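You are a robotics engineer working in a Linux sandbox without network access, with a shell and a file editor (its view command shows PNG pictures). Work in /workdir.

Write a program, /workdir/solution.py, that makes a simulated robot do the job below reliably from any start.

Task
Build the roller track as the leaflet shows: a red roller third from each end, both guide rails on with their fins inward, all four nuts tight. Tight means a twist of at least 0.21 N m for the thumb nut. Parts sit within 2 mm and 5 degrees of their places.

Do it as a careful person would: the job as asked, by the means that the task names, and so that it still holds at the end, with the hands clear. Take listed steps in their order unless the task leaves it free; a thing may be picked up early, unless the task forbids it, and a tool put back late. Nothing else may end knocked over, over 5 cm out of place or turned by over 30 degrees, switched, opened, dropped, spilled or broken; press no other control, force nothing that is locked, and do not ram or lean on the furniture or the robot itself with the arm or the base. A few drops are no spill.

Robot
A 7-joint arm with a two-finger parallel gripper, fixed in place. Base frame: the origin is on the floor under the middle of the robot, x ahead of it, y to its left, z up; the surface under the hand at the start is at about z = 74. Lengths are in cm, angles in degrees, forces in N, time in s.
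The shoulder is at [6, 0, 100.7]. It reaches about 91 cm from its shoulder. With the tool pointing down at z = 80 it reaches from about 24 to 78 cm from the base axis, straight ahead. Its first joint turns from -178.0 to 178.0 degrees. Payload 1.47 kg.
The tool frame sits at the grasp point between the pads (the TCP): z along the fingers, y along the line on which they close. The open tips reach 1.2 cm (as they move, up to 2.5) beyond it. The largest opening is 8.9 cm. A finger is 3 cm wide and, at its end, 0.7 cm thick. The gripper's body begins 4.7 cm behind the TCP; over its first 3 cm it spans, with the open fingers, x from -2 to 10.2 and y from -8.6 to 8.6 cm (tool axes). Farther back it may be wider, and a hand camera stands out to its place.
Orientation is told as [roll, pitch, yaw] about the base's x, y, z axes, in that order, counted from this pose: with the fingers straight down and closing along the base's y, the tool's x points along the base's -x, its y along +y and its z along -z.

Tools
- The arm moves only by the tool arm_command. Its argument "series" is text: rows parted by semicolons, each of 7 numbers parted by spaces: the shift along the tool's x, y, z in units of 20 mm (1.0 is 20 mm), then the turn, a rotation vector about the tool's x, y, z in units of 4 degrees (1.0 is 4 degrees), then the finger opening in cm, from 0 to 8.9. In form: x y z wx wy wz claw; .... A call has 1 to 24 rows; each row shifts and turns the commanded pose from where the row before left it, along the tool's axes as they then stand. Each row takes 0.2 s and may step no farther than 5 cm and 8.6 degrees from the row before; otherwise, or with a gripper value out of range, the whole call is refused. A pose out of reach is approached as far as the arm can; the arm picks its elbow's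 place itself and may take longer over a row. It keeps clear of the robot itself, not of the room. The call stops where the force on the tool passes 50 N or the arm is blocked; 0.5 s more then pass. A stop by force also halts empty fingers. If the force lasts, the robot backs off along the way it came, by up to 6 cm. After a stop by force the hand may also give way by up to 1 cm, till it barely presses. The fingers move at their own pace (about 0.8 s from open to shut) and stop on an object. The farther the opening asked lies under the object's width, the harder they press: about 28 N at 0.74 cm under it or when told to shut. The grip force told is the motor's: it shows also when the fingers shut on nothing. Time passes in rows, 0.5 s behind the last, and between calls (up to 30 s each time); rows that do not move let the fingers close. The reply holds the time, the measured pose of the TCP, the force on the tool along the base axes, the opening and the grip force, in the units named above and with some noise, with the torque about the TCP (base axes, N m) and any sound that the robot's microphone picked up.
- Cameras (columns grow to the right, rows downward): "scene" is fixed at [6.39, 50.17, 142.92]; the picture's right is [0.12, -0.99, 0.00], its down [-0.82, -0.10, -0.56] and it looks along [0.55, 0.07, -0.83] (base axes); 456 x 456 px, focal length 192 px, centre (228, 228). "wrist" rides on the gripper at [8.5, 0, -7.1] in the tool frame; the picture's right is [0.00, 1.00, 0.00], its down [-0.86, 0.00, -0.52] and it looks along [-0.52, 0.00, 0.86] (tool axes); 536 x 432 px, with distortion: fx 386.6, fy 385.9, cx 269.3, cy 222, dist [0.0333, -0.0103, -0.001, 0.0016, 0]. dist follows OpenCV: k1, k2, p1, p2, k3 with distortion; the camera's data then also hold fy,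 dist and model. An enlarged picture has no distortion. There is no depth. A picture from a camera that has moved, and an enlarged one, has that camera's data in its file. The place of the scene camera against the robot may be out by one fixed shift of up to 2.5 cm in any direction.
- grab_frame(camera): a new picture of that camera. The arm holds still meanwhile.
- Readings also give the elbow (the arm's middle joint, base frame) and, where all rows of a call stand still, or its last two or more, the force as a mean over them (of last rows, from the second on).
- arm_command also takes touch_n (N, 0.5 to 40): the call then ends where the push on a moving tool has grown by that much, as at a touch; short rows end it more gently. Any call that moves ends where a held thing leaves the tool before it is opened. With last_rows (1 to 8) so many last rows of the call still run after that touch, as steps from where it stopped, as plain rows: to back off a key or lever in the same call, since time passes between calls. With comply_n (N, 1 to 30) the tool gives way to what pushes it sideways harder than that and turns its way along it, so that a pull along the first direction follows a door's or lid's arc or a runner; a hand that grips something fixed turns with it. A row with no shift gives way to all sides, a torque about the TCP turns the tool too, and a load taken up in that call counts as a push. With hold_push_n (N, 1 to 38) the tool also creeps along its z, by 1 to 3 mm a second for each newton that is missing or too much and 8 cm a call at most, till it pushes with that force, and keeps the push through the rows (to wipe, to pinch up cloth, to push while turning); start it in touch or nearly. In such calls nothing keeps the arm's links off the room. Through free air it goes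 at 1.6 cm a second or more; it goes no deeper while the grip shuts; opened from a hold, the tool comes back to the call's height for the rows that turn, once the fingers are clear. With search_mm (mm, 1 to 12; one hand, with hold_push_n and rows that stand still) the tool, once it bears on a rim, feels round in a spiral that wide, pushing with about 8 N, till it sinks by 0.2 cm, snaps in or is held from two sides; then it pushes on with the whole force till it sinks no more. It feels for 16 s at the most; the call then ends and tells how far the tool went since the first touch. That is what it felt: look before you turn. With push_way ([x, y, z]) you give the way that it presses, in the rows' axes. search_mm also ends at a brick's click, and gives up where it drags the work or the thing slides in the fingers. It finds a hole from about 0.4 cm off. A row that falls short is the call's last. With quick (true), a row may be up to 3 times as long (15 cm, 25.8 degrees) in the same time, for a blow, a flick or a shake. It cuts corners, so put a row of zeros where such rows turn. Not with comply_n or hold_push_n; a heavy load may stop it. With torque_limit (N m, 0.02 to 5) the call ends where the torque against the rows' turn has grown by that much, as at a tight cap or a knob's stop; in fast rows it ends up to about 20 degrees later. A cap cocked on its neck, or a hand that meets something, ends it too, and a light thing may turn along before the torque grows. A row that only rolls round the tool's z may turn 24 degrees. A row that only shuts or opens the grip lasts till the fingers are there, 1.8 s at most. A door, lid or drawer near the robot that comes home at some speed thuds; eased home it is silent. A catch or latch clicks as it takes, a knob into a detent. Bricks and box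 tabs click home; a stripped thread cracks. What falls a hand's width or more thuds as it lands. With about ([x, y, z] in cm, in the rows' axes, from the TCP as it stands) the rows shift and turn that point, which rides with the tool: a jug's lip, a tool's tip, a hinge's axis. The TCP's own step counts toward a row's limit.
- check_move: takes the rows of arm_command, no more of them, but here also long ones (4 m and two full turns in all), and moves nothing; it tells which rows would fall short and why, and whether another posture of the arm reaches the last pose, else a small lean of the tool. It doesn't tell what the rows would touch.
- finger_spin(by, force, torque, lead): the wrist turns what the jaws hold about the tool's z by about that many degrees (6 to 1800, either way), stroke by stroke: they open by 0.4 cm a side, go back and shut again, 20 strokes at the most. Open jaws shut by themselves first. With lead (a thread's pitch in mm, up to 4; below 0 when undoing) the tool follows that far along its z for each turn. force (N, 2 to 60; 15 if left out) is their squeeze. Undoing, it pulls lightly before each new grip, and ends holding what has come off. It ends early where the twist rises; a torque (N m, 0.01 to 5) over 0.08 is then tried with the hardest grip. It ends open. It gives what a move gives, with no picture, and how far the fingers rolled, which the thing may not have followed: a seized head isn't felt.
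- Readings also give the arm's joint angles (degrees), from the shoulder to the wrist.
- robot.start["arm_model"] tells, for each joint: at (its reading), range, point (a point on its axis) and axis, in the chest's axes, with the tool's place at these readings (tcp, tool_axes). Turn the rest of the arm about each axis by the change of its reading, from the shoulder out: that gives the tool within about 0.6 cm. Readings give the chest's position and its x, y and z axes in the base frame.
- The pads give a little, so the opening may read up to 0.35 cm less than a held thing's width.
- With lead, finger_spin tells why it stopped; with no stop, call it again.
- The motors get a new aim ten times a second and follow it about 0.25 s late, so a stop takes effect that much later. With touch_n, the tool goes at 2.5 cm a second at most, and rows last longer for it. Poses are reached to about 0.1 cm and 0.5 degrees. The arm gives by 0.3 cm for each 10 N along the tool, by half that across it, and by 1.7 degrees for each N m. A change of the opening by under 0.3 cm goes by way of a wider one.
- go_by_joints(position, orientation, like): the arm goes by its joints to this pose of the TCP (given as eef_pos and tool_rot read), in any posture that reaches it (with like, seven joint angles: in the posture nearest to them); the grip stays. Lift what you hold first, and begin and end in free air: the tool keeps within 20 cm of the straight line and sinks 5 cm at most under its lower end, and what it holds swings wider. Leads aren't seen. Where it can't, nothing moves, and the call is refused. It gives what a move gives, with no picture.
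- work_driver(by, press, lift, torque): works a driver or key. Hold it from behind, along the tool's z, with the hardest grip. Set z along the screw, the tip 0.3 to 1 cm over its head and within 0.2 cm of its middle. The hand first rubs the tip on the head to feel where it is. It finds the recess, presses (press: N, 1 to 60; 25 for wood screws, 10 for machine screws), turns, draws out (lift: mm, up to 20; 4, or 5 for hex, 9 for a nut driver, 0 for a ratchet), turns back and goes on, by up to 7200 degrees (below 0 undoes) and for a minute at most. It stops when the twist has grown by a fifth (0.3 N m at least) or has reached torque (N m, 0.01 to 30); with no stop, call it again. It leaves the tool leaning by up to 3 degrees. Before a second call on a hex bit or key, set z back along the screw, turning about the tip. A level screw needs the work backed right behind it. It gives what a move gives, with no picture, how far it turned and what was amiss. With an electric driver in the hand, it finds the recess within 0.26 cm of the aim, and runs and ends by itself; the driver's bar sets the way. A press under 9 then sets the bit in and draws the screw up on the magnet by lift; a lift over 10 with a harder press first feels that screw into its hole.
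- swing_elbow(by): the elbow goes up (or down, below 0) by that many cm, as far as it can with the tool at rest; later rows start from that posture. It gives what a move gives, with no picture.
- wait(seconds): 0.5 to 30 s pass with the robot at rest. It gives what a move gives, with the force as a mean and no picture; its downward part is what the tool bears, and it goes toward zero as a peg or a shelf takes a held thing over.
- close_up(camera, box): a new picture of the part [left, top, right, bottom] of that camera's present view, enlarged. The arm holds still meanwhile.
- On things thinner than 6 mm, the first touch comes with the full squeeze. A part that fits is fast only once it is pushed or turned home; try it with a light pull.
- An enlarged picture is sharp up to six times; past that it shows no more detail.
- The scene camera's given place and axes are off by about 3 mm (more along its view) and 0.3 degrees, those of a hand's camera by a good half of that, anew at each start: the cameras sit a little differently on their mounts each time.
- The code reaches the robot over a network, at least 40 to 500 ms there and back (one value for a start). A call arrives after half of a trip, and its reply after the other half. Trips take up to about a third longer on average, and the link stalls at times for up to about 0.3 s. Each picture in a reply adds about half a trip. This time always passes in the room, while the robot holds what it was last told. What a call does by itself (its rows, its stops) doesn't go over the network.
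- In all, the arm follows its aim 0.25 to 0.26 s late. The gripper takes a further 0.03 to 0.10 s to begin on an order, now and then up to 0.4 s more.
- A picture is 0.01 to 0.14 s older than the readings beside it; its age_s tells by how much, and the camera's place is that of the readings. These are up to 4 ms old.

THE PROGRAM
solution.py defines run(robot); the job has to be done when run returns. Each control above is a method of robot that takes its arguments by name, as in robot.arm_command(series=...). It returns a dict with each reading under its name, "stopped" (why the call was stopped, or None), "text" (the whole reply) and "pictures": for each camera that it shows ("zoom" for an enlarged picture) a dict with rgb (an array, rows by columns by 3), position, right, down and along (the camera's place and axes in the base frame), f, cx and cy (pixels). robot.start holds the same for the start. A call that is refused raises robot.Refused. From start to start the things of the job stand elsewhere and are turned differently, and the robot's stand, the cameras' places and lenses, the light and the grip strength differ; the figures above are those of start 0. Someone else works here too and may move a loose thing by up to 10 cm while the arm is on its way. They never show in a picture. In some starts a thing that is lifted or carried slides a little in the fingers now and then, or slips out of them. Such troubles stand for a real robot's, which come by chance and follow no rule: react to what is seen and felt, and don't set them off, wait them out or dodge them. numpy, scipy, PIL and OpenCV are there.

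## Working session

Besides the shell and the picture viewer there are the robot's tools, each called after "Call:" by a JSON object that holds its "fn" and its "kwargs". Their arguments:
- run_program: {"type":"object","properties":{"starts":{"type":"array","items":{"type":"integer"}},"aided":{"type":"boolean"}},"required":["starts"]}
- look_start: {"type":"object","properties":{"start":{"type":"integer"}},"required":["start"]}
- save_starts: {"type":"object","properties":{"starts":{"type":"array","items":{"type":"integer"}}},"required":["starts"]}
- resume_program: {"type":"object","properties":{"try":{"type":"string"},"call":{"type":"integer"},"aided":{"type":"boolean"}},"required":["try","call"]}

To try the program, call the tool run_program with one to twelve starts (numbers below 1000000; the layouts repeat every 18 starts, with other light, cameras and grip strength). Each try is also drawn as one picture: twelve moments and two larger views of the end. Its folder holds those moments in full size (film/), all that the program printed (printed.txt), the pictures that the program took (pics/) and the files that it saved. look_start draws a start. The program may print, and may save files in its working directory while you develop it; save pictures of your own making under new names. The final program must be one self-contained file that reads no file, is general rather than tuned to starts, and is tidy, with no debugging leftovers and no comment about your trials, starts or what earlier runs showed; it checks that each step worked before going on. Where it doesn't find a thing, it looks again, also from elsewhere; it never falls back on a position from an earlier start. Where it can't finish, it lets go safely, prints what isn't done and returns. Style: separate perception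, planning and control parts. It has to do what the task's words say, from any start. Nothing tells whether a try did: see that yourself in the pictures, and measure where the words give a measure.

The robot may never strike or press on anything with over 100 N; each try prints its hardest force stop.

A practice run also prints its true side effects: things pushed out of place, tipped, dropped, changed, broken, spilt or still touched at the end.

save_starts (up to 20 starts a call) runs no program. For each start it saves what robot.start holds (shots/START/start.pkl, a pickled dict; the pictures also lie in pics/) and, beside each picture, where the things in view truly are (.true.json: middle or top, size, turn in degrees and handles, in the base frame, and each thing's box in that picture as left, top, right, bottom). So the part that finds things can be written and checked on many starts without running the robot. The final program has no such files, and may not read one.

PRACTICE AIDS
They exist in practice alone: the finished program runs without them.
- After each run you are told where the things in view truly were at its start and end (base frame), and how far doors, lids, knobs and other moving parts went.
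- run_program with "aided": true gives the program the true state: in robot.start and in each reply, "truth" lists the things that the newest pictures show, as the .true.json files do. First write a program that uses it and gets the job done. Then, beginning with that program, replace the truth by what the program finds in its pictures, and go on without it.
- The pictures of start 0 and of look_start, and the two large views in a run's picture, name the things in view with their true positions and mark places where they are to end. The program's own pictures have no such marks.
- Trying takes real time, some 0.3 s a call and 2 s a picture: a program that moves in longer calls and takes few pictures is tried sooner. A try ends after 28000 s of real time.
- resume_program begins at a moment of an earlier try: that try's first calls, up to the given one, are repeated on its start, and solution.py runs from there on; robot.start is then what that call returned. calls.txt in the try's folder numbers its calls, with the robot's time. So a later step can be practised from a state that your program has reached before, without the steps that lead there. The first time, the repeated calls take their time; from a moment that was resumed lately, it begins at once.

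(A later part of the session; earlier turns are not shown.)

```bash
cd /workdir/dev; cat src/p2b_parts.py src/p3_plan.py
```

```text
# ---- The loose things --------------------------------------------------------

def outline(solids, covers, eye):
    """The edges of the outline that convex solids show to an eye above them, but for what `covers` hide."""
    def flatten(points):
        return np.float32(100 * (points[:, :2] - eye[:2]) / np.maximum(eye[2] - points[:, 2:], 0.5))

    step = 0.007 * max(eye[2], 8)
    hulls = [solid[cv2.convexHull(flatten(solid), returnPoints=False).ravel()] for solid in solids + covers]
    pieces = []
    for hull in hulls[:len(solids)]:
        sides = np.roll(hull, -1, axis=0) - hull
        lengths = np.linalg.norm(sides, axis=1)
        ends = np.cumsum(lengths)
        runs = np.arange(step / 2, ends[-1], step)
        index = np.searchsorted(ends, runs)
        tangents = sides[index] / lengths[index, None]
        points = hull[index] + tangents * (runs - ends[index] + lengths[index])[:, None]
        bare = np.ones(len(points), bool)
        for other in (flatten(other) for other in hulls if other is not hull):
            bare &= [cv2.pointPolygonTest(other, tuple(map(float, spot)), True) < 0.02 for spot in flatten(points)]
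        pieces.append((points[bare], tangents[bare], hull.mean(axis=0) - points[bare]))
    return Edges(*map(np.vstack, zip(*pieces)))


class Kind:
    """What a kind of thing looks like.

    `image` is high on it, by `contrast` at least.  The search looks for a rectangle of `half_size` round `centre`,
    with the thing's origin `rest_z` above the bench.  `solids` give its outline, and `ends` are the points that
    tell how far it is from a place.  The fingers close on it across `width`, round `core`, along the axes marked in
    `pinched`, even if they stop `shortfall` too high; `play` is how far it may then be off along and about the
    tool's axes.  It is carried with `headroom` under it, and let go with `leeway` on each side.  `upsets` are the
    ways it may lie after a fall.
    """
    covers = upsets = []
    flanks = (-1, 1)
    turns = (0,)
    rest_z = 0.0
    core = (0, 0, 0)
    colour = body = None

    def edges(self, view, placement):
        return outline(self.solids, self.covers, view.eye(placement))

    def axes(self, placement):
        """The axes along and about which `spread` counts."""
        return placement

    def centred(self, point, rotation=np.eye(3)):
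        """The pose that has the thing's centre at the point."""
        return pose(point - rotation @ self.centre, rotation)

    def underside(self, placement):
        return apply(placement, np.vstack(self.solids))[:, 2].min()

    def resting(self, spot, rotation):
        """The pose that has the thing's centre over the spot, and its underside level with it."""
        placement = self.centred(spot, rotation)
        return raised(placement, spot[2] - self.underside(placement))

    def coloured(self, view, placement):
        return self.colour is None or view.colour(apply(placement, self.body)) == self.colour

    def genuine(self, view, placement):
        """Whether the details are right, where an outline has been found."""
        return True


class Roller(Kind):
    contrast = 0.14
    half_size, centre, rest_z, yaws = (ROLLER_HALF_BODY, ROLLER_RADIUS), (0, 0, 0), REST_Z, range(0, 180, 5)
    spread = (1, 1, 1.0, 0, 6, 5)
    ends = box((-ROLLER_HALF_BODY, ROLLER_HALF_BODY), (0,), (0,))
    width, pinched, play = 2 * ROLLER_RADIUS, (0, 1, 1), (0.5, 0.05, 0.3, 0, 4, 0.3)
    viewing_distance, shortfall, headroom, leeway = 26, 0.45, 1.3, 0.25
    covers = [turned([(end * ROLLER_HALF_BODY, PIN_RADIUS + 0.08), (end * ROLLER_HALF_LENGTH, PIN_RADIUS + 0.08)], 0)
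              for end in (-1, 1)]
    body = box(np.linspace(-5, 5, 21), (-0.3, 0, 0.3), (0,))

    def __init__(self, colour):
        self.name, self.colour = f"{colour} roller", colour
        self.image = View.redness if colour == "red" else View.darkness
        radius = ROLLER_RADIUS - (0.022 if colour == "red" else 0.006)     # a glossy rim mirrors what lies round it
        self.solids = [turned([(end * (ROLLER_HALF_BODY - inset), radius - ROLLER_CHAMFER + inset)
                               for end in (-1, 1) for inset in (0, ROLLER_CHAMFER)], 0)]

    def genuine(self, view, placement):
        """The body must end in paler pins."""
        image, steps = self.image(view), []
        for end in (-1, 1):
            body, pin = (apply(placement, box(end * np.array(xs), (-0.15, 0, 0.15), (z,)))
                         for xs, z in (((4.6, 5.0), 0.4), ((6.0, 6.15, 6.3), 0.25)))
            if view.shows(pin).all():
                steps.append(np.median(view.values(image, body)) - np.percentile(view.values(image, pin), 30))
        return bool(steps) and min(steps) > 0.06 and max(steps) > self.contrast

    def blocks(self, placement):
        return [Block(placement, (-5.75, 5.75), (0, 0), (0, 0), ROLLER_RADIUS)]


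class Rail(Kind):
    name = "rail"
    image, contrast = staticmethod(View.yellowness), 0.16
    half_size, centre, yaws = (RAIL_HALF_LENGTH, 1.2), (0, 0.3, RAIL_THICKNESS), range(0, 180, 3)
    turns = (0, 180)
    spread = (1, 1, 1.5, 3, 3, 3)
    ends = box((-STUD_X, STUD_X), (0, RAIL_FRONT), (0,))
    width, core, pinched, play = FIN_THICKNESS, (0, FIN_Y, 0), (0, 1, 0), (0.5, 0.05, 0.3, 0, 3, 0.1)
    viewing_distance, shortfall, headroom, leeway = 36, 0.5, 2.0, 0.4
    solids = [box((-RAIL_HALF_LENGTH, RAIL_HALF_LENGTH), (RAIL_BACK, RAIL_FRONT), (0, RAIL_THICKNESS)),
              np.vstack([box((-half, half), FIN_FACES, (z,))
                         for half, z in ((FIN_HALF_FOOT, RAIL_THICKNESS), (FIN_HALF_TOP, FIN_TOP))])]

    def edges(self, view, placement):
        pieces, outward = [super().edges(view, placement)], np.c_[ring(1, 24), np.zeros(24)]
        for x in (-STUD_X, STUD_X):
            rim = (x, 0, 0) + RAIL_HOLE_RADIUS * outward
            rim[:, 2] = np.where(outward @ (view.eye(placement) - (x, 0, 0)) > 0, RAIL_THICKNESS, 0)
            pieces.append((rim, np.cross((0, 0, 1), outward), outward))
        return Edges(*map(np.vstack, zip(*pieces)))

    def blocks(self, placement):
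        return [Block(placement, (-RAIL_HALF_LENGTH, RAIL_HALF_LENGTH), (RAIL_BACK, RAIL_FRONT), (0, RAIL_THICKNESS)),
                Block(placement, (-FIN_HALF_FOOT, FIN_HALF_FOOT), FIN_FACES, (0, FIN_TOP))]


class Nut(Kind):
    name = "nut"
    image, contrast = staticmethod(View.darkness), 0.14
    half_size, centre, yaws = (NUT_RADIUS, NUT_RADIUS), NUT_HEAD, (0,)
    spread = (1, 1, 1.0, 15, 15, 15)
    ends = box((0,), (0,), (0, NUT_HEIGHT))
    width, core, pinched, play = 2 * NUT_RADIUS, NUT_HEAD, (1, 1, 0), (0.5, 0.06, 0, 0, 0, 0)
    viewing_distance, shortfall, headroom, leeway = 24, 0.25, 0.9, 0.4
    solids = [turned([(COLLAR_HEIGHT, NUT_RADIUS - 0.05), (NUT_HEIGHT - 0.1, NUT_RADIUS - 0.03),
                      (NUT_HEIGHT, NUT_RADIUS - 0.1)], 2),
              turned([(0, COLLAR_RADIUS), (COLLAR_HEIGHT, COLLAR_RADIUS)], 2)]
    colour, body = "black", turned([(NUT_HEAD[2], 0.85)], 2)
    upsets = [turn("y", 180)] + [turn("z", yaw) @ turn("y", 90) for yaw in range(0, 360, 45)]

    def axes(self, placement):
        return pose(apply(placement, NUT_HEAD))

    def face(self, view, placement):
        """The height of the face that looks at the camera, or None if the nut is seen from its side."""
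        eye = view.eye(placement)
        return None if abs(eye[2]) < 0.55 * np.linalg.norm(eye) else NUT_HEIGHT * (eye[2] > 0)

    def edges(self, view, placement):
        eye, face = view.eye(placement), self.face(view, placement)
        facing = Rotation.align_vectors([(0, 0, 1)], [eye])[0].as_matrix()
        pieces = [[vectors @ facing for vectors in outline([solid @ facing.T for solid in self.solids], [], facing @ eye)]]
        if face is not None and np.linalg.norm(eye) < 20:
            outward = np.c_[ring(1, 24), np.zeros(24)]
            pieces.append(((0, 0, face) + NUT_HOLE_RADIUS * outward, np.cross((0, 0, 1), outward), -outward))
        return Edges(*map(np.vstack, zip(*pieces)))

    def hole(self, view, placement):
        """How much darker the picture is where the hole should be than round it."""
        face = self.face(view, placement)
        if face is None:
            return 0.0
        rim, middle = (view.values(view.brightness(), apply(placement, turned([(face, r) for r in radii], 2)))
                       for radii in ((0.5, 0.6), (0.1, 0.2, 0.27)))
        return rim.mean() - middle.mean()

    def genuine(self, view, placement):
        """The nut must be in full view, and a face that is near enough to tell must have a hole in it."""
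        face = self.face(view, placement)
        if not view.shows(apply(placement, self.body)).all():
            return False
        if face is None or np.linalg.norm(view.eye(placement)) > 32:
            return True
        rim, middle = (view.values(view.brightness(), apply(placement, turned([(face, r) for r in radii], 2)))
                       for radii in ((0.65,), (0.1, 0.25, 0.4)))
        return np.abs(middle - np.median(rim)).max() > 0.12

    def blocks(self, placement):
        return [Block(placement, (-0.6, 0.6), (-0.6, 0.6), (0.65, 0.65), 0.75)]


class Leaflet(Kind):
    name = "leaflet"
    image, contrast = staticmethod(View.whiteness), 0.06
    half_size, centre, yaws = (LEAFLET_HALF_WIDTH, 0.7), (0, 0.7, 0), range(0, 360, 3)
    flanks = (-1,)
    spread = (3, 1, 0, 2, 0, 3)
    leaning = pose(rotation=turn("x", -LEAFLET_LEAN))
    solids = [apply(leaning, box((-LEAFLET_HALF_WIDTH, LEAFLET_HALF_WIDTH), (0, 0.1), (0, LEAFLET_HEIGHT)))]

    def edges(self, view, placement):
        face = rectangle(-LEAFLET_HALF_WIDTH, LEAFLET_HALF_WIDTH, 0.2, LEAFLET_HEIGHT, 0)
        return Edges(*(vectors @ turn("x", 90 - LEAFLET_LEAN).T for vectors in polygon_edges([face])))

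    def blocks(self, placement):
        width = (-LEAFLET_HALF_WIDTH, LEAFLET_HALF_WIDTH)
        return [Block(placement @ self.leaning, width, (0, 1), (0, LEAFLET_HEIGHT)),
                Block(placement, width, (6, 20), (0, 11))]


RED_ROLLER, BLACK_ROLLER = Roller("red"), Roller("black")
RAIL, NUT, LEAFLET = Rail(), Nut(), Leaflet()
ROLLERS = (RED_ROLLER, BLACK_ROLLER)

Part = namedtuple("Part", "kind pose sureness")
Part.__doc__ = "A part where it was last seen, with the share of its outline that showed sharply."
Place = namedtuple("Place", "kind pose name")
Place.__doc__ = "Where a part is to go."


LEVEL = (1, 1, 0, 0, 0, 1)         # the freedom of a thing that stays level


def search(kind, view, bench):
    """Rough poses at which a patch of the kind's size stands out from what lies beside it."""
    plan = Plan.under([view], bench + kind.rest_z + kind.centre[2], 0.2)
    image, shown = plan.redraw(view, kind.image(view))
    image[~shown] = np.median(image[shown])
    length, width = kind.half_size
    ticks = np.arange(-int(length / plan.cell) - 8, int(length / plan.cell) + 9) * plan.cell
    grid, scores = np.stack(np.meshgrid(ticks, ticks), axis=-1), []
    for yaw in kind.yaws:
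        along, across = np.moveaxis(grid @ turn("z", yaw)[:2, :2], -1, 0)
        beyond = np.maximum(np.abs(along) - length, np.abs(across) - width)
        inner, flanks = beyond < -0.15, [(beyond > 0.1) & (beyond < 0.8) & (side * across > 0) for side in kind.flanks]
        scores.append(np.min([cv2.filter2D(image, -1, np.float32(inner / inner.sum() - flank / flank.sum()))
                              for flank in flanks], axis=0))
    best, choice, poses = np.max(scores, axis=0) * shown, np.argmax(scores, axis=0), []
    while best.max() > kind.contrast and len(poses) < 24:
        row, column = np.unravel_index(best.argmax(), best.shape)
        found = flat_pose(*plan.place(column, row), plan.z, kind.yaws[choice[row, column]])
        local = np.abs(apply(inverse(found), plan.points))
        best[(local[..., 0] < 1.6 * length) & (local[..., 1] < 2 * width + 0.2)] = 0
        poses.append(found)
    return poses


def fit_part(kind, views, guesses, spread=None, reaches=(12, 6, 3, 1.5), axes=None):
    """Refines the best of several guesses at a pose, which may be off by `spread` along and about `axes` or its own."""
    images = [kind.image(view) for view in views]
    spread = np.maximum(kind.spread if spread is None else spread, 1e-4)
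    slack = 1.0 + 0.04 * views[-1].focal[0] / np.linalg.norm(views[-1].eye(guesses[0])[1:])

    def refine(guess):
        pivot = kind.axes(guess) if axes is None else axes
        local = inverse(pivot) @ guess
        fit = fit_edges(views, images, kind.edges, lambda values, view: (pivot @ small_pose(values) @ local, view.camera),
                        spread, reaches, kind.contrast / 4, slack)
        return pivot @ small_pose(fit.values) @ local, fit

    return max(map(refine, guesses), key=lambda result: result[1].support * np.sqrt(result[1].found))


def refit(part, views, bench, guesses=()):
    """The part's pose by several views, and whether it lies plainly: level and upright, on the bench or in its rest."""
    kind = part.kind
    if kind is NUT:
        return refit_nut(part, views, bench)
    placement = fit_part(kind, views, [part.pose, *guesses])[0]
    level = kind.centred(np.r_[apply(placement, kind.centre)[:2], bench + kind.rest_z + kind.centre[2]],
                         turn("z", heading(placement[:3, 0])))
    REC.note('refit', placement[:3, 3], 'tilt', tilt(placement), 'dev', deviation(kind, level, placement))  #DEV
    if deviation(kind, level, placement) > 0.35:
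        return placement, False
    return fit_part(kind, views, [level], np.multiply(kind.spread, LEVEL), (6, 3, 1.5))[0], True


def refit_nut(part, views, bench):
    """Tells which way up a nut lies by its outline, its hole and its height; a slant takes more than two views."""
    middle = apply(part.pose, NUT_HEAD)
    results = [fit_part(NUT, views, [NUT.centred(middle, rotation)], (1, 1, 1, 0, 0, 0))
               for rotation in (np.eye(3), NUT.upsets[0])]
    if len(views) > 2:
        results += [fit_part(NUT, views, [NUT.centred(middle, rotation)]) for rotation in [np.eye(3)] + NUT.upsets]

    def merit(result):
        placement, fit = result
        height = NUT.underside(placement) - bench
        return (fit.support + 0.15 * np.mean([NUT.hole(view, placement) for view in views[-3:]])
                + 0.04 * (abs(height) < 0.22) + 0.03 * (tilt(placement) % 180 < 0.1) - 0.3 * max(0, -0.15 - height))

    placement, fit = max(results, key=merit)
    REC.note('refit', placement[:3, 3], 'nut', [(round(tilt(p)), round(NUT.underside(p) - bench, 2), round(f.support, 2), round(merit((p, f)), 2)) for p, f in sorted(results, key=merit)[::-1][:4]])  #DEV
    steady = 90 * round(tilt(placement) / 90)
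    if abs(tilt(placement) - steady) > 12:
        return placement, False
    middle, rotation = apply(placement, NUT_HEAD), turn("z", heading(placement[:3, 2]) * (steady == 90)) @ turn("y", steady)
    on_bench = abs(NUT.underside(NUT.centred(middle, rotation)) - bench) < 0.25
< truncated lines 292-632 >
...rners, 2))
    needed = min(1.7, *(hand_room(raised(end, 3), kind.width, scene.board()) for end in (start, goal))) - 0.4

    def cost(path):
        exposure = sum(scene.over_frame(tool[:3, 3]) for tool in path) if kind is NUT else 0
        tight = min(hand_room(raised(tool, 3), kind.width, scene.board()) for tool in path[1::2]) < needed
        return len(path) + 3 * exposure + 1000 * tight

    path = min((level_path(start, goal, detour) for detour in detours), key=cost)
    points = np.vstack([apply(held, filled_box(np.vstack(kind.solids + kind.covers), 1.0)),
                        *(filled_box(solid, 1.0) for solid in finger_solids(kind.width)), hand_points(kind.width)[1]])
    blocks, lifts = scene.work(), []
    for tool in path:
        placed = apply(tool, points)
        placed = placed[placed[:, 2] < placed[:, 2].min() + 6]
        tops = np.max([block.top_near(placed, 1.5) for block in blocks], axis=0).clip(scene.bench + CLUTTER_HEIGHT)
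        lifts.append(np.max(tops + kind.headroom - placed[:, 2]))
    path = [raised(tool, max(lifts[max(0, index - 1):index + 2])) for index, tool in enumerate(path)]
    return path[:1] + path


# ---- Where to look from ------------------------------------------------------

def camera_aimed_at(point, distance, rotation, mount):
    """The tool pose that puts the point in the middle of the picture."""
    return pose(point - rotation @ apply(mount, (0, 0, distance)), rotation)


def survey_pose(azimuth, radius=47, lean=38):
    return pose(SHOULDER + turn("z", azimuth) @ (radius, 0, 12), hand_rotation(azimuth, lean))


def viewpoint(point, distance, mount, scene, lean=22, swing=0):
    """A pose that shows the point from about that distance, lean and side, as the arm and the leaflet allow."""
    def cost(option):
        tool, other_lean = option
        return strain(tool) + abs(other_lean - lean) / 60 + max(0, 2 - hand_room(tool, OPEN, scene.board()))

    options = [(camera_aimed_at(point, distance, hand_rotation(bearing(point) + swing, other), mount), other)
               for other in range(-8, 65, 6)]
    return min(options, key=cost)[0]


def side_viewpoints(part, mount, scene):
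    """Two poses that show a part closely from sides as far apart as the arm and the leaflet allow."""
    middle, tools = apply(part.pose, part.kind.centre), []
    for side in (-1, 1):
        options = (camera_aimed_at(middle, 0.7 * part.kind.viewing_distance, hand_rotation(bearing(middle) + side * swing, lean), mount)
                   for lean, swing in product((0, 20, 40, 55), (80, 55, 30)))
        tools += [tool for tool in options if strain(tool) < np.inf and hand_room(tool, OPEN, scene.obstacles()) > 1][:1]
    return tools


def margin_viewpoints(frame, mount):
    """Poses that show the bench behind the frame and in front of it."""
    return [camera_aimed_at(apply(frame, (0, y, 0)), 38, hand_rotation(heading(frame[:3, 1]), lean), mount)
            for y, lean in ((12, 30), (-8, 15))]


def frame_viewpoints(frame, mount):
    """Poses that show the frame from sides far enough apart to tell the error of the camera's mount."""
    ahead = heading(frame[:3, 1])
    return [camera_aimed_at(apply(frame, (x, y, FRAME_TOP)), distance, hand_rotation(ahead + swing, lean), mount)
            for x, y, swing, lean, distance in ((0, 3, 0, 25, 32), (0, 3, 80, 0, 28), (-11, 3, 0, 0, 18),
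                                                (11, 3, 0, 0, 18), (0, 3, -80, 0, 28))]


def lookouts(frame):
    """Poses that show the bench round the frame: first the likely places, then nearer and wider ones."""
    middle = bearing(frame[:3, 3])
    return ([survey_pose(middle + swing) for swing in (0, 34, -34)]
            + [survey_pose(middle + swing, 42, 5) for swing in (-40, 0, 40)]
            + [survey_pose(middle + swing, 58, 30) for swing in (45, 15, -15, -45)])


def overview(frame, mount):
    """A pose that shows all the places."""
    return camera_aimed_at(apply(frame, (0, -1.5, FRAME_TOP)), 36, hand_rotation(heading(frame[:3, 1]), 25), mount)


def choose_part(place, scene, failed):
    """A part that lies on the work, or else one that suits the place, is surely seen and has given no trouble."""
    def cost(part):
        if part.kind is NUT:
            effort = spacing(part.pose, place.pose)
        elif part.kind is RAIL:
            effort = abs(wrap(heading(part.pose[:3, 0]) - heading(place.pose[:3, 0]))) / 4
        else:
            ends = apply(inverse(scene.frame), [part.pose[:3, 3], place.pose[:3, 3]])[:, 0]
            effort = spacing(part.pose, scene.frame) + 30 * (ends.prod() < 0)
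        effort -= 100 * scene.over_frame(part.pose[:3, 3])
        troubles = sum(part.kind.blocks(part.pose)[0].distance(tool[:3, 3]) < 2.5 for tool in failed)
        return effort + (40 if part.kind is RAIL else 100) * (1 - part.sureness) + 15 * troubles

    return min(scene.loose(place.kind), key=cost, default=None)


# ---- How to take hold --------------------------------------------------------

def above_floor(tool, gap, floor):
    """The pose, raised if need be till its fingers end at the height `floor`."""
    return raised(tool, max(0, floor - apply(tool, finger_corners(gap))[:, 2].min()))


def finger_corners(gap):
    return np.vstack(finger_solids(gap))


def at_tip(point, rotation, x=0.0):
    """The tool pose that brings the end of the shut fingers, `x` off their middle, to the point."""
    return pose(point - rotation @ (x, 0, TIP), rotation)


def along_part(part, end):
    """The hand upright over the part, with its camera towards that end."""
    return part.pose[:3, :3] @ hand_rotation(90 - 90 * end)


def roller_grasps(part, scene):
    for end, shift, lean, opening, depth in product((1, -1), (0, 1.5, -1.5, 3, -3), (0, 15, 30), (2.4, 1.9), (0.6, 0.3)):
        rotation = along_part(part, end) @ turn("y", lean)
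        tool = at_tip(apply(part.pose, (end * shift, 0, -depth)), rotation)
        cost = abs(shift) / 2 + lean / 10 + (2.4 - opening) + 5 * (0.6 - depth)
        yield Grasp(above_floor(tool, opening, scene.bench + 0.15), opening, cost)


def rail_grasps(part, scene):
    for end, lean, play in product((1, -1), (0, 6, -6, 12, -12, 18, -18), (0.6, 0.3)):
        opening = FIN_THICKNESS + 2 * play + round(1.6 * abs(np.sin(np.radians(lean))), 1)
        spot = apply(part.pose, (end * FIN_GRIP_X, FIN_Y, RAIL_THICKNESS + FLOOR_GAP))
        tool = at_tip(spot, along_part(part, end) @ turn("x", lean))
        yield Grasp(above_floor(tool, opening, spot[2]), opening, abs(lean) / 6 + 0.6 - play)


@lru_cache(maxsize=None)
def nut_pinch(*states):
    """Where in the tool's axes to have a nut's head, and how far inside the pads that is.

    The states are pairs of the hand's lean and the nut's slant, at which the fingers must clear what the nut rests on.
    """
    xs, depths = np.linspace(-FINGER_HALF_WIDTH, FINGER_HALF_WIDTH, 61), []
    for lean, slant in states:
        height = -NUT.underside(NUT.centred(np.zeros(3), turn("y", slant))) - (FLOOR_GAP if slant == lean == 0 else 0.16)
        corner = (FINGER_HALF_WIDTH + np.sign(lean) * xs) * abs(np.sin(np.radians(lean)))
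        depths.append((height - corner) / np.cos(np.radians(lean)))
    depths = np.min(depths, axis=0)
    holds = np.minimum(depths, FINGER_HALF_WIDTH - np.abs(xs))
    best = np.argmax(holds - 0.01 * np.abs(xs))
    return np.array([xs[best], 0, TIP - depths[best]]), holds[best]


def nut_moves(slant, sense):
    """Leans at which to take and to release a nut, with the slant that this leaves and a cost.

    Leaning the hand farther out turns the nut towards upright if `sense` is 1, and away from it if that is -1.  An
    upside-down nut goes on its edge first.  A nut that is let go nearly upright or on edge falls the rest of the way.
    """
    for lean, (goal, slack) in product(LEANS, ((0, 20), (90, 10), (180, 0))):
        release = int(np.clip(lean + sense * (slant - goal), LEANS[0], LEANS[-1]))
        left = slant - sense * (release - lean)
        if goal < slant + 45 and abs(left - goal) <= slack:
            yield lean, release, left, 3 + goal / 6 + (abs(lean) + abs(release)) / 16 + abs(left - goal) / 8


def nut_grasps(part, scene):
    middle, slant = apply(part.pose, NUT_HEAD), int(round(tilt(part.pose)))
    if slant % 180:
        ways = [(heading(part.pose[:3, 2]), 1), (heading(part.pose[:3, 2]) + 180, -1)]
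    else:
        ways = [(bearing(middle) + swing, -1) for swing in range(-120, 121, 10)]
    for way, sense in ways:
        for lean, release, left, cost in nut_moves(slant, sense):
            head, hold = nut_pinch((lean, slant), (release, left))
            rotation = hand_rotation(way, lean)
            if slant == lean == 0:
                cost, release = 0, None
            for play in (0.55, 0.3) * int(hold > 0.1):
                yield Grasp(pose(middle - rotation @ head, rotation), 2 * (NUT_RADIUS + play),
                            cost + (0.55 - play) + 4 * max(0, 0.5 - hold), release)


GRASPS = {RED_ROLLER: roller_grasps, BLACK_ROLLER: roller_grasps, RAIL: rail_grasps, NUT: nut_grasps}


def hover(tool, scene):
    return raised(tool, max(6.0, scene.bench + SAFE_HEIGHT - tool[2, 3]))


def bench_room(tool, gap, bare, scene):
    """The room on the bench round the part of the fingers that is as low as loose things are."""
    fingers = apply(tool, hand_points(gap)[0])
    return bare(fingers[fingers[:, 2] < max(scene.bench + 2, fingers[:, 2].min() + 0.1)]).min()


def choose_grasp(part, scene, blocks, bare=None, failed=(), least=0.1):
    """The easiest grasp with room for the hand, unlike the failed ones; `bare` tells the room on the bench."""
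    best = Grasp(None, None, np.inf)
    for grasp in sorted(GRASPS[part.kind](part, scene), key=lambda grasp: grasp.cost):
        if grasp.cost >= best.cost:
            break
        cost = grasp.cost + strain(grasp.tool) + strain(hover(grasp.tool, scene))
        cost += sum(2 * (grasp.tool[:3, 1] @ tool[:3, 1]) ** 2 for tool in failed if spacing(tool, grasp.tool) < 2)
        if cost >= best.cost:
            continue
        space = hand_room(grasp.tool, grasp.opening, blocks)
        if space < least:
            continue
        if bare is not None:
            space = min(space, bench_room(grasp.tool, grasp.opening, bare, scene))
        cost += 3 * max(0, 0.7 - space)
        if cost < best.cost:
            best = grasp._replace(cost=cost)
    return best if best.tool is not None else None


def pressing_poses(part):
    """Upright poses in which the shut fingers rest on the part: on a rail, behind its fin or beyond it."""
    if part.kind is RAIL:
        spots = [(x, y, RAIL_THICKNESS) for x, y in ((0, -0.62), (-13.2, 0.3), (13.2, 0.3), (-13.2, 0.9), (13.2, 0.9))]
    else:
        spots = [(0, 0, NUT_HEIGHT if part.kind is NUT else ROLLER_RADIUS)]
    for spot, swing in product(spots, range(0, 360, 180 if part.kind is RAIL else 45)):
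        yield at_tip(apply(part.pose, spot), hand_rotation(heading(part.pose[:3, 0]) + swing))


def choose_drag(part, scene, failed=()):
    """The shortest slide under the fingertips that takes the part to where it can be grasped."""
    blocks = scene.obstacles(but=part)
    body = filled_box(part.kind.solids[0], 0.7)
    squeeze = min(0.3, room(apply(part.pose, body), blocks) - 0.05)
    tools = [tool for tool in pressing_poses(part)
             if strain(tool) + strain(hover(tool, scene)) < np.inf and hand_room(tool, 0, blocks) > 0.05]
    tools.sort(key=lambda tool: sum(spacing(tool, other) < 1.5 for other in failed))
    for length, swing in product((1, 1.5, 2, 3, 4, 6, 8, 11), (0, 180, 45, -45, 135, -135, 90, -90)):
        shift = turn("z", heading(part.pose[:3, 1]) + swing) @ (length, 0, 0)
        steps = [shift * share for share in np.linspace(0, 1, int(length) + 2)[1:]]
        if any(room(apply(shifted(part.pose, step), body), blocks) < squeeze for step in steps) \
                or choose_grasp(part._replace(pose=shifted(part.pose, shift)), scene, blocks, least=0.6) is None:
            continue
        for tool in tools:
            if all(hand_room(stop, 0, blocks) > 0.05 and strain(stop) < np.inf
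                   for stop in (shifted(tool, step) for step in steps)):
                return Drag(tool, shift)
    return None


def easier(part, grasp, scene, blocks):
    """Whether a nut that has been put down at its pose can be taken upright, or else more easily than by this grasp."""
    middle, slant = apply(part.pose, NUT_HEAD), 90 * round(tilt(part.pose) / 90)
    if slant == 0:
        beyond = middle + turn("z", bearing(middle)) @ (1.0, 0, -1)
        return strain(hover(at_tip(beyond, hand_rotation(bearing(middle))), scene)) < np.inf
    settled = NUT.resting(np.r_[middle[:2], scene.bench], turn("z", heading(part.pose[:3, 2])) @ turn("y", slant))
    following = choose_grasp(part._replace(pose=settled), scene, blocks, least=0.8)
    return following is not None and following.cost < min(grasp.cost - 2, slant / 6)


def choose_resting_place(part, grasp, scene, bare):
    """The pose in which to put a nut down beside the frame, so that the next grasp is an easier one."""
    blocks, held, options = scene.obstacles(but=part), inverse(grasp.tool) @ part.pose, []
    for x, y in product(range(-18, 19, 3), (-12, 12, 13.5, 15)):
        spot = apply(scene.frame, (x, y, 0))
        space = min(bare(spot[None])[0], room(spot[None] + (0, 0, 0.5), blocks) + 1.5)
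        for swing in range(-120, 121, 15) if space > 2.6 else ():
            placement = NUT.resting(spot, hand_rotation(bearing(spot) + swing, grasp.release) @ held[:3, :3])
            tool = placement @ inverse(held)
            cost = strain(tool) + strain(hover(tool, scene)) + max(0, 4.5 - space) + spacing(tool, grasp.tool) / 20
            options.append((cost + (y < 0), placement, tool))
    for cost, placement, tool in sorted(options, key=lambda option: option[0]):
        if cost < np.inf and hand_room(tool, grasp.opening, blocks) > 1 and bench_room(tool, grasp.opening, bare, scene) > 0.7 \
                and easier(part._replace(pose=placement), grasp, scene, blocks):
            return placement
    return None


# ---- How to put down ---------------------------------------------------------

def on_stud(part, place):
    return part.kind is NUT and tilt(part.pose) < 20 and spacing(part.pose, place.pose) < 0.4


def placing_pose(place, held, tool):
    """The tool pose that brings a part, held at `held` in the tool's axes, to the place."""
    if place.kind is NUT:
        rotation = hand_rotation(bearing(place.pose[:3, 3]))
        return pose(place.pose[:3, 3] - rotation @ held[:3, 3], rotation)
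    options = [place.pose @ flat_pose(0, 0, 0, yaw) @ inverse(held) for yaw in ((0, 180) if place.kind in ROLLERS else (0,))]
    return min(options, key=lambda option: abs(twist(option)) + 0.01 * abs(twist(option) - twist(tool)))
```

```bash
cd /workdir/dev; sed -n 285,492p src/p2b_parts.py
```

```text
    placement, fit = max(results, key=merit)
    REC.note('refit', placement[:3, 3], 'nut', [(round(tilt(p)), round(NUT.underside(p) - bench, 2), round(f.support, 2), round(merit((p, f)), 2)) for p, f in sorted(results, key=merit)[::-1][:4]])  #DEV
    steady = 90 * round(tilt(placement) / 90)
    if abs(tilt(placement) - steady) > 12:
        return placement, False
    middle, rotation = apply(placement, NUT_HEAD), turn("z", heading(placement[:3, 2]) * (steady == 90)) @ turn("y", steady)
    on_bench = abs(NUT.underside(NUT.centred(middle, rotation)) - bench) < 0.25
    level = NUT.resting(np.r_[middle[:2], bench], rotation) if on_bench else NUT.centred(middle, rotation)
    placement = fit_part(NUT, views, [level], (1, 1, not on_bench, 0, 0, 8 * (steady == 90)), (6, 3, 1.5))[0]
    return placement, on_bench and steady == 0 and fit.support > 0.8


def still_there(part, view):
    return fit_part(part.kind, [view], [part.pose], np.multiply(part.kind.spread, 0.05), (3, 1.5))[1].support > 0.6


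def squared_up(kind, held):
    """A part's pose in the tool's axes once the fingers have closed on it, given the one before."""
    way = held[1, :3] * kind.pinched
    way /= np.linalg.norm(way)
    pivot = apply(inverse(held), PADS[:3, 3])
    pivot -= way * (way @ (pivot - kind.core))
    rotation = Rotation.from_rotvec(np.cross(held[:3, :3] @ way, (0, 1, 0))).as_matrix() @ held[:3, :3]
    return pose(PADS[:3, 3] - rotation @ pivot, rotation)


def fit_held(kind, view, held):
    """Where the view shows a part in the tool's axes, given where it was; None if it is not there."""
    pads, reaches = view.tool @ PADS, (20, 10, 5, 2, 1.5)

    def guesses(pitches):
        return [pads @ pose((x, 0, 0), turn("y", pitch)) @ inverse(PADS) @ held
                for x, pitch in product((0, -0.7, 0.7), pitches)]

    placement, fit = fit_part(kind, [view], guesses([0]), np.multiply(kind.play, LEVEL), reaches, pads)
    REC.note('held', kind.name, (inverse(view.tool) @ placement)[:3, 3], 'was', held[:3, 3], 'sup', fit.support)  #DEV
    if kind is not NUT:
        slid, better = fit_part(kind, [view], guesses([0, -8, 8]), kind.play, reaches, pads)
        REC.note('   free', (inverse(view.tool) @ slid)[:3, 3], 'rot', rotation_vector((inverse(view.tool) @ slid)[:3, :3] @ held[:3, :3].T), 'sup', better.support, 'dev', deviation(kind, slid, placement))  #DEV
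        if deviation(kind, slid, placement) > 0.45 or fit.support < better.support - 0.2:
            placement, fit = slid, better
    return squared_up(kind, inverse(view.tool) @ placement) if fit.support > 0.55 else None


def seen_in_place(place, views):
    """Whether the views show the right part at the place; they tell its height less well than the rest."""
    kind = place.kind
    placement, fit = fit_part(kind, views, [place.pose], np.multiply(kind.spread, 0.2), (6, 3, 1.5))
    off = np.abs(apply(placement, kind.ends) - apply(place.pose, kind.ends)).max(axis=0)
    REC.note('check', place.name, len(views), 'sup', fit.support, 'off', off, kind.coloured(views[-1], placement))  #DEV
    return fit.support > 0.5 and np.all(off < (0.35, 0.35, 0.75)) and kind.coloured(views[-1], placement)


def share_shown(kind, view, placement):
    return view.shows(apply(placement, kind.edges(view, placement).points)).mean()


def sharpness(kind, view, placement):
    """The share of the outline in view that stands out strongly, as a shadow's does not."""
    points, *_, shown = find_edges(view, kind.image(view), kind.edges(view, placement), placement, view.camera, 2.5,
                                   0.7 * kind.contrast)
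    return len(points) / max(shown, 1)


def deviation(kind, a, b):
    """How far apart two poses put a part, at the most; a roller may be either way round."""
    ends, others = apply(a, kind.ends), apply(b, kind.ends)
    ways = (others, others[::-1]) if kind in ROLLERS else (others,)
    return min(np.linalg.norm(ends - way, axis=1).max() for way in ways)


def find_leaflet(views, frame):
    """The pose of the leaflet that stands behind the frame, if the first view shows its foot."""
    guesses = [rough @ pose(-np.array(LEAFLET.centre)) for rough in search(LEAFLET, views[0], frame[2, 3])
               if apply(inverse(frame), rough[:3, 3])[1] > WALL_OUTER + 4 and rough[:3, 1] @ frame[:3, 1] > 0.5]
    if not guesses:
        return None
    placement, fit = fit_part(LEAFLET, views, [guesses[0] @ pose((x, 0, 0)) for x in (-4, -2, 0, 2, 4)])
    return placement if fit.support > 0.4 else None


def free_bench(view, part, bench):
    """A function that tells how far points on the bench are from the nearest thing but this part and its shadow."""
    plan = Plan.under([view], bench, 0.15, limit=40)
    image, shown = plan.redraw(view, np.log(cv2.GaussianBlur(view.rgb, (0, 0), 1.0) + 12))
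    own = plan.redraw(view, view.mask([apply(part.pose, solid) for solid in part.kind.solids], 3))[0]
    own = cv2.dilate(own, cv2.getStructuringElement(cv2.MORPH_ELLIPSE, (11, 11) if part.kind is NUT else (7, 7))) > 0
    slope = np.hypot(cv2.Sobel(image, -1, 1, 0), cv2.Sobel(image, -1, 0, 1)).max(axis=2) / (8 * plan.cell)
    room = cv2.distanceTransform(np.uint8(shown & (slope < 0.45) | own), cv2.DIST_L2, 5) * plan.cell

    def distance(points):
        return cv2.remap(room, np.float32((points[None, :, :2] - plan.low) / plan.cell), None, cv2.INTER_LINEAR)[0]

    return distance


# ---- What is known of the bench ----------------------------------------------

class Scene:
    """The frame, the leaflet, the loose parts where they were last seen, and the places that are filled."""

    def __init__(self, frame):
        self.frame, self.bench = frame, frame[2, 3]
        self.leaflet = None
        self.parts, self.filled = [], []

    def walls(self, top=FRAME_TOP):
        return [Block(self.frame, (-FRAME_HALF_LENGTH, FRAME_HALF_LENGTH), (side * COMB_INNER, side * WALL_OUTER), (0, top))
                for side in (-1, 1)]

    def board(self):
        return [] if self.leaflet is None else LEAFLET.blocks(self.leaflet)

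    def screens(self):
        return self.walls(FRAME_TOP - 0.2) + self.board()

    def obstacles(self, but=None):
        return self.board() + self.work(but)

    def work(self, but=None):
        blocks = self.walls()
        blocks += [Block(self.frame, (x, x), (y, y), (0, STUD_TOP - 0.3), 0.3)
                   for x in (-STUD_X, STUD_X) for y in (-STUD_Y, STUD_Y)]
        blocks.append(Block(self.frame, (-FRAME_HALF_LENGTH, FRAME_HALF_LENGTH), (-COMB_INNER, COMB_INNER), (0, FRAME_FLOOR)))
        for thing in self.parts + self.filled:
            if thing is not but:
                blocks += thing.kind.blocks(thing.pose)
        return blocks

    def over_frame(self, point):
        x, y, _ = np.abs(apply(inverse(self.frame), point))
        return x < FRAME_HALF_LENGTH and y < WALL_OUTER

    def loose(self, kind):
        return [part for part in self.parts if part.kind is kind]

    def forget(self, part):
        self.parts = [other for other in self.parts if other is not part]

    def replace(self, part, placement):
        self.forget(part)
        self.parts.append(part._replace(pose=placement))
        return self.parts[-1]

    def has(self, place):
        return any(other is place for other in self.filled)

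    def vacate(self, place):
        self.filled = [other for other in self.filled if other is not place]

    def update(self, view, kinds):
        """Takes in what the view shows of these kinds, and drops what it ought to show but does not."""
        self.parts = [part for part in self.parts if part.kind in kinds]
        for kind in kinds:
            for old in self.loose(kind):
                if share_shown(kind, view, old.pose) > 0.9:
                    self.forget(old)
            for new in self._sightings(kind, view):
                twins = [old for old in self.loose(kind) if self._coincide(old, new)]
                if all(old.sureness <= new.sureness + 0.1 for old in twins) \
                        and not any(self._in_line(place, new, view) for place in self.filled if place.kind is kind):
                    for old in twins:
                        self.forget(old)
                    self.parts.append(new)

    @staticmethod
    def _coincide(a, b, shifts=((0, 0, 0),), margin=0.4):
        """Whether two parts lie the same way, with the middle of b, shifted by one of the shifts, in a."""
        middles = apply(b.pose, b.kind.centre) + shifts
        return abs(a.pose[:3, 0] @ b.pose[:3, 0]) > 0.97 * (a.kind is not NUT) \
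            and min(block.distance(middles).min() for block in a.kind.blocks(a.pose)) < margin

    def _in_line(self, place, part, view):
        """Whether what was taken for a loose part is the one at the place, at a height that was misjudged."""
        ray = apply(part.pose, part.kind.centre) - view.camera[:3, 3]
        return self._coincide(place, part, np.outer(np.linspace(-4, 4, 81), ray / np.linalg.norm(ray)), 0.0)

    def _guesses(self, kind, view, rough, rotations):
        """Poses in line with a rough one, on the bench or in a rest, and on the frame where that is in line too."""
        eye, guesses = view.camera[:3, 3], []
        for rotation, floor in product(rotations, (self.bench, self.bench + FRAME_TOP)):
            rotation = rough[:3, :3] @ rotation
            height = apply(kind.resting(np.r_[0, 0, floor], rotation), kind.centre)[2]
            height = max(height, self.bench + kind.rest_z)
            middle = eye + (rough[:3, 3] - eye) * (height - eye[2]) / (rough[2, 3] - eye[2])
            if floor == self.bench or self.over_frame(middle):
                guesses.append(kind.centred(middle, rotation))
        return [guess for guess in guesses if share_shown(kind, view, guess) > 0.3]

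    def _sightings(self, kind, view):
        """The parts of a kind that the view shows: most lie level, but one that has fallen may lie anyhow."""
        for rough in search(kind, view, self.bench):
            guesses = self._guesses(kind, view, rough, [turn("z", yaw) for yaw in kind.turns])
            if not guesses:
                continue
            placement, fit = fit_part(kind, [view], guesses, np.multiply(kind.spread, LEVEL))
            if kind in ROLLERS and not kind.coloured(view, placement):
                continue
            if not (fit.support > 0.85 and kind.genuine(view, placement)):
                spread = np.multiply(kind.spread, (1, 1, 0.1 if kind is NUT else 1, 1, 1, 1))
                other, better = fit_part(kind, [view], guesses + self._guesses(kind, view, rough, kind.upsets[1:]), spread)
                needed = max(0.8, fit.support + 0.1) if kind is NUT else fit.support - 0.02
                if better.support > needed and abs(other[2, 3] - self.bench - 3) < 4:
                    placement, fit = other, better
            shown, sharp = share_shown(kind, view, placement), sharpness(kind, view, placement)
            if fit.support > 0.7 and sharp > 0.6 and shown > (0.9 if tilt(placement) > 20 else 0.4) \
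                    and kind.coloured(view, placement) and kind.genuine(view, placement):
                yield Part(kind, placement, shown * sharp)
```

```bash
cd /workdir/dev; sed -n 1,145p src/p3_plan.py; cat src/p4_control.py
```

```text
# =============================================================================
# Planning
# =============================================================================

SHOULDER = np.array([6.0, 0.0, 100.7])
WRIST_BACK, WRIST_ASIDE = 24.7, 7.6        # from the TCP to the wrist's middle joint
UPPER_ARM, FOREARM, FOREARM_KINK = 29.8, 35.1, 12.75
SAFE_HEIGHT = 10.5                 # of the TCP above the bench, at which the fingers clear all the work
CLUTTER_HEIGHT = 2.4               # of rests and loose parts
LEANS = range(-20, 61, 5)          # of the hand at the bench; beyond these the camera or the wrist would touch
MOST_TWIST = 135                   # of the hand against the arm

FLOOR_GAP = 0.25                   # fingertips above what lies under them
FIN_GRIP_X = 8.0                   # near enough to the rail's end for the camera to see the hole

Grasp = namedtuple("Grasp", "tool opening cost release", defaults=[None])
Grasp.__doc__ = "How to take a part; `release` is the hand's lean to put it down with, if it cannot go on to its place."
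Drag = namedtuple("Drag", "tool shift")


def places(frame):
    """The places to fill, stage by stage, in the leaflet's order."""
    def slots(kind, indices):
        return [Place(kind, frame @ flat_pose(SLOT_X[i], 0, SEAT_Z, 90), f"{kind.name} in slot {i + 1}") for i in indices]

    sides = {"near": -1, "far": 1}
    black = sorted(set(range(len(SLOT_X))) - set(RED_SLOTS), key=lambda i: abs(SLOT_X[i]))
    return [slots(RED_ROLLER, RED_SLOTS), slots(BLACK_ROLLER, black),
            [Place(RAIL, frame @ flat_pose(0, side * STUD_Y, FRAME_TOP, 90 + 90 * side), f"{name} guide rail")
             for name, side in sides.items()],
            [Place(NUT, frame @ flat_pose(end * STUD_X, side * STUD_Y, FRAME_TOP + RAIL_THICKNESS, 0), f"{name} {hand} nut")
             for name, side in sides.items() for hand, end in (("left", -1), ("right", 1))]]


# ---- What the arm can do -----------------------------------------------------

def hand_rotation(camera_heading, lean=0.0):
    """The hand with its camera on the side of that heading, and its fingers leaning out towards it."""
    return turn("z", camera_heading + 180) @ turn("y", lean) @ HAND_DOWN


def bearing(point):
    return heading(point[:2] - SHOULDER[:2])


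def lean_of(tool):
    return 180 - tilt(tool)


def twist(tool):
    """How far the camera's side of the hand is turned from pointing away from the robot."""
    return wrap(heading(tool[:3, 0]) - bearing(tool[:3, 3]))


def strain(tool):
    """A cost for the arm's posture: high with the wrist straight, infinite out of reach or with the wrist too low."""
    along = tool[:3, 2]
    wrist = tool[:3, 3] - WRIST_BACK * along - SHOULDER
    aside = wrist - along * (wrist @ along)
    wrist = wrist - WRIST_ASIDE * aside / np.linalg.norm(aside)
    stretch = np.linalg.norm(wrist)
    hanging = lean_of(tool) > 52 and abs(twist(tool)) < 28 and tool[2, 3] < BENCH_Z + SAFE_HEIGHT
    if not 14 < stretch < 63.3 or abs(twist(tool)) > MOST_TWIST or hanging:
        return np.inf
    droop = np.degrees(np.arccos((FOREARM ** 2 + stretch ** 2 - UPPER_ARM ** 2) / (2 * FOREARM * stretch))
                       - np.arcsin(wrist[2] / stretch)) + FOREARM_KINK
    forearm = turn("z", heading(wrist)) @ turn("y", droop)[:, 0]
    bend = np.degrees(np.arccos(np.clip(forearm @ along, -1, 1)))
    return max(0, 20 - bend) / 20 + (twist(tool) / 180) ** 2 + max(0, lean_of(tool) - 45) * max(0, 65 - abs(twist(tool))) / 400


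def upright_posture(azimuth):
    return [azimuth, -20, 0, 120, 0, 50, 0]


def filled_box(solid, step):
    low, high = solid.min(axis=0), solid.max(axis=0)
    return box(*(np.linspace(a, b, int(np.ceil((b - a) / step)) + 1) for a, b in zip(low, high)))


@lru_cache(maxsize=None)
def hand_points(gap):
    """Points that fill the fingers, and points that fill the rest of the hand with its camera."""
    half = max(5.5, 4.15 + gap / 2)
    body = [box((-2, 2), (-half, half), (-4.7, -8)), box((-2, 10.2), (-5, 5), (-4.7, -12)),
            box((-4.5, 4.5), (-6, 6), (-8, -26))]
    return (np.vstack([filled_box(solid, 0.5) for solid in finger_solids(gap)]),
            np.vstack([filled_box(solid, 2.0) for solid in body]))


def room(points, blocks):
    """The least distance between the points and the blocks."""
    middle = points.mean(axis=0)
    radius = np.linalg.norm(points - middle, axis=1).max()
    return min([block.distance(points).min() for block in blocks if block.distance(middle) < radius + 3], default=3.0)


def hand_room(tool, gap, blocks):
    fingers, body = (apply(tool, points) for points in hand_points(gap))
    return min(room(fingers, blocks), room(body, blocks) - 0.8)


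def turning(start, goal):
    """How far the hand turns round the upright between two poses, by the way that does not wind up the wrist."""
    return twist(goal) - twist(start) + bearing(goal[:3, 3]) - bearing(start[:3, 3])


def route(start, goal, gap, scene):
    """Poses that lead to the goal above the work, clear of the leaflet, and without winding up the wrist."""
    safe = scene.bench + SAFE_HEIGHT
    first, last = (raised(end, max(0, safe - end[2, 3])) for end in (start, goal))
    shares = np.linspace(0, 1, 9)[1:-1]
    clearances = [hand_room(between(first, last, share), gap, scene.board()) for share in shares]
    ends = min(hand_room(end, gap, scene.board()) for end in (first, last))
    if abs(turning(start, goal)) < 150 and min(clearances) > min(ends - 0.2, 1.5):
        return [first, last, goal]
    above = np.r_[scene.frame[:2, 3], max(first[2, 3], last[2, 3])]
    return [first, pose(above, hand_rotation(bearing(above) + (twist(start) + twist(goal)) / 2)), last, goal]


def level_path(start, goal, corners):
    """Poses, a short step apart, that lead by way of the corners from one pose to above the other."""
    spots = np.array([start[:3, 3], *corners, goal[:3, 3]])
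    runs = np.cumsum(np.r_[0, np.linalg.norm(np.diff(spots[:, :2], axis=0), axis=1) + 1e-6])
    spin = turning(start, goal)
    unturned = swung(goal, -spin)
    angle = abs(spin) + np.linalg.norm(rotation_vector(start[:3, :3].T @ unturned[:3, :3]))
    return [pose([np.interp(share * runs[-1], runs, spots[:, axis]) for axis in (0, 1)] + [start[2, 3]],
                 swung(between(start, unturned, share), share * spin)[:3, :3])
            for share in np.linspace(0, 1, int(max(runs[-1] / 2, angle / 5)) + 2)]


def carrying_route(start, goal, kind, held, scene):
    """Poses that take a part to above the goal, low over what lies under it, and a nut round the rollers."""
    corners = apply(scene.frame, box((-19, 19), (-11.5, 11.5), (0,)))
    detours = [[], [scene.frame[:3, 3]]]
    if kind is NUT:
        detours += [[corner] for corner in corners] + list(permutations(corners, 2))
    needed = min(1.7, *(hand_room(raised(end, 3), kind.width, scene.board()) for end in (start, goal))) - 0.4

    def cost(path):
        exposure = sum(scene.over_frame(tool[:3, 3]) for tool in path) if kind is NUT else 0
        tight = min(hand_room(raised(tool, 3), kind.width, scene.board()) for tool in path[1::2]) < needed


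# =============================================================================
# Control
# =============================================================================

class Setback(Exception):
    """A step did not work out; another attempt may."""


class Arm:
    """Moves the hand between poses in the base frame and takes pictures."""

    def __init__(self, robot):
        self.robot = robot
        self.opening = OPEN
        self.correction = np.eye(4)
        self._read(robot.start)
        self.aim = self.tool.copy()
        self.mount = inverse(self.tool) @ camera_pose(robot.start["pictures"]["wrist"])

    def _call(self, name, **arguments):
        try:
            return getattr(self.robot, name)(**arguments)
        except self.robot.Refused as refusal:
            raise Setback(f"the robot refused a move: {refusal}") from None

    def _read(self, reply):
        self.tool = pose(reply["eef_pos"], turn("xyz", reply["tool_rot"]) @ HAND_DOWN)
        self.gap, self.joints = reply["finger_gap"], reply["joint angles"]
        self.stopped = reply["stopped"]

    def _track(self, reply, aim):
        """Keeps the commanded pose, which the robot does not report, in step with the readings."""
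        self._read(reply)
        miss = inverse(aim) @ self.tool
        arrived = not self.stopped and np.linalg.norm(miss[:3, 3]) < 0.8 \
            and np.linalg.norm(rotation_vector(miss[:3, :3])) < 2.0
        self.aim = aim if arrived else self.tool.copy()
        return arrived

    def _rows(self, start, goal, step):
        """Rows along the straight line, each with the pose that it leads to."""
        shift = goal[:3, 3] - start[:3, 3]
        spin = rotation_vector(start[:3, :3].T @ goal[:3, :3])
        count = int(np.ceil(max(np.linalg.norm(shift) / step, np.linalg.norm(spin) / 8.0, 1e-6)))
        rows, here = [], start
        for _ in range(count):
            move = np.r_[here[:3, :3].T @ shift, spin] / count
            here = here @ small_pose(move)
            rows.append((np.r_[move[:3] / 2, move[3:] / 4, self.opening], here))
        return rows

    def move(self, *goals, opening=None, step=4.0, rest=0, **options):
        """Goes straight from goal to goal, then rests for so many rows; tells whether it got there."""
        if opening is not None:
            self.opening = opening
        rows, here = [], self.aim
        for goal in goals:
            rows += self._rows(here, goal, step)
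            here = goal
        rows += self._rows(here, here, step) * rest
        for first in range(0, len(rows), 24):
            batch = rows[first:first + 24]
            series = "; ".join(" ".join(f"{number:.5f}" for number in row) for row, _ in batch)
            if not self._track(self._call("arm_command", series=series, **options), batch[-1][1]):
                return False
        return True

    def settle(self, goal, points=((0, 0, 0),), tolerance=0.05):
        """Goes to the goal and corrects the aim till these points of the tool are level with their places."""
        arrived = self.move(goal, step=2.0, rest=1)
        for attempt in range(8):
            misses = apply(goal, points) - apply(self.tool, points)
            if not arrived or np.linalg.norm(misses[:, :2], axis=1).max() < tolerance * (1 + attempt / 8):
                break
            spin = rotation_vector(self.tool[:3, :3].T @ goal[:3, :3])
            arrived = self.move(shifted(self.aim, 0.6 * (goal[:3, 3] - self.tool[:3, 3]))
                                @ small_pose(np.r_[0, 0, 0, 0.6 * spin * (np.abs(spin) > 0.12)]), rest=1)
        return arrived

    def lower(self, depth, push, step=0.15):
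        """Goes down by that much, or till it pushes that hard; tells whether it touched."""
        return not self.move(raised(self.aim, -depth), step=step, touch_n=push)

    def rise(self, height, step=2.0):
        return self.move(raised(self.aim, height), step=step)

    def slide(self, shift, push):
        """Moves along a surface while pressing on it."""
        self.move(shifted(self.aim, shift), step=0.25, hold_push_n=push)
        self.aim = self.tool.copy()

    def feel_in(self):
        """Feels round for the hole, pressing down; tells whether the load sank into it."""
        self.move(self.aim, rest=1, hold_push_n=8, search_mm=5)
        self.aim = self.tool.copy()
        return "sank" in (self.stopped or "")

    def grip(self, opening):
        self.move(self.aim, opening=opening)

    def wait(self, seconds=0.5):
        self._read(self._call("wait", seconds=seconds))

    def holds(self, kind):
        return self.opening == 0 and abs(self.gap - kind.width) < 0.3

    def screw(self, torque, by=1800):
        """Turns what is between the fingers for a while; tells how far."""
        reply = self._call("finger_spin", by=by, torque=torque, lead=np.copysign(THREAD_PITCH_MM, by))
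        self._read(reply)
        self.aim, self.opening = self.tool.copy(), max(self.gap, 2 * NUT_RADIUS + 0.8)
        return reply.get("fingers rolled", 0)

    def swing(self, goal):
        """Goes to the goal by the joints, with the elbow up."""
        angles = Rotation.from_matrix(goal[:3, :3] @ HAND_DOWN).as_euler("xyz", degrees=True)
        posture = upright_posture(bearing(goal[:3, 3]))
        try:
            reply = self._call("go_by_joints", position=goal[:3, 3].tolist(), orientation=angles.tolist(), like=posture)
        except Setback:
            return self.move(goal)
        return self._track(reply, goal)

    def look(self):
        picture = self._call("grab_frame", camera="wrist")["pictures"]["wrist"]
        return View(picture, camera_pose(picture) @ self.correction, self.tool, self.gap)
```

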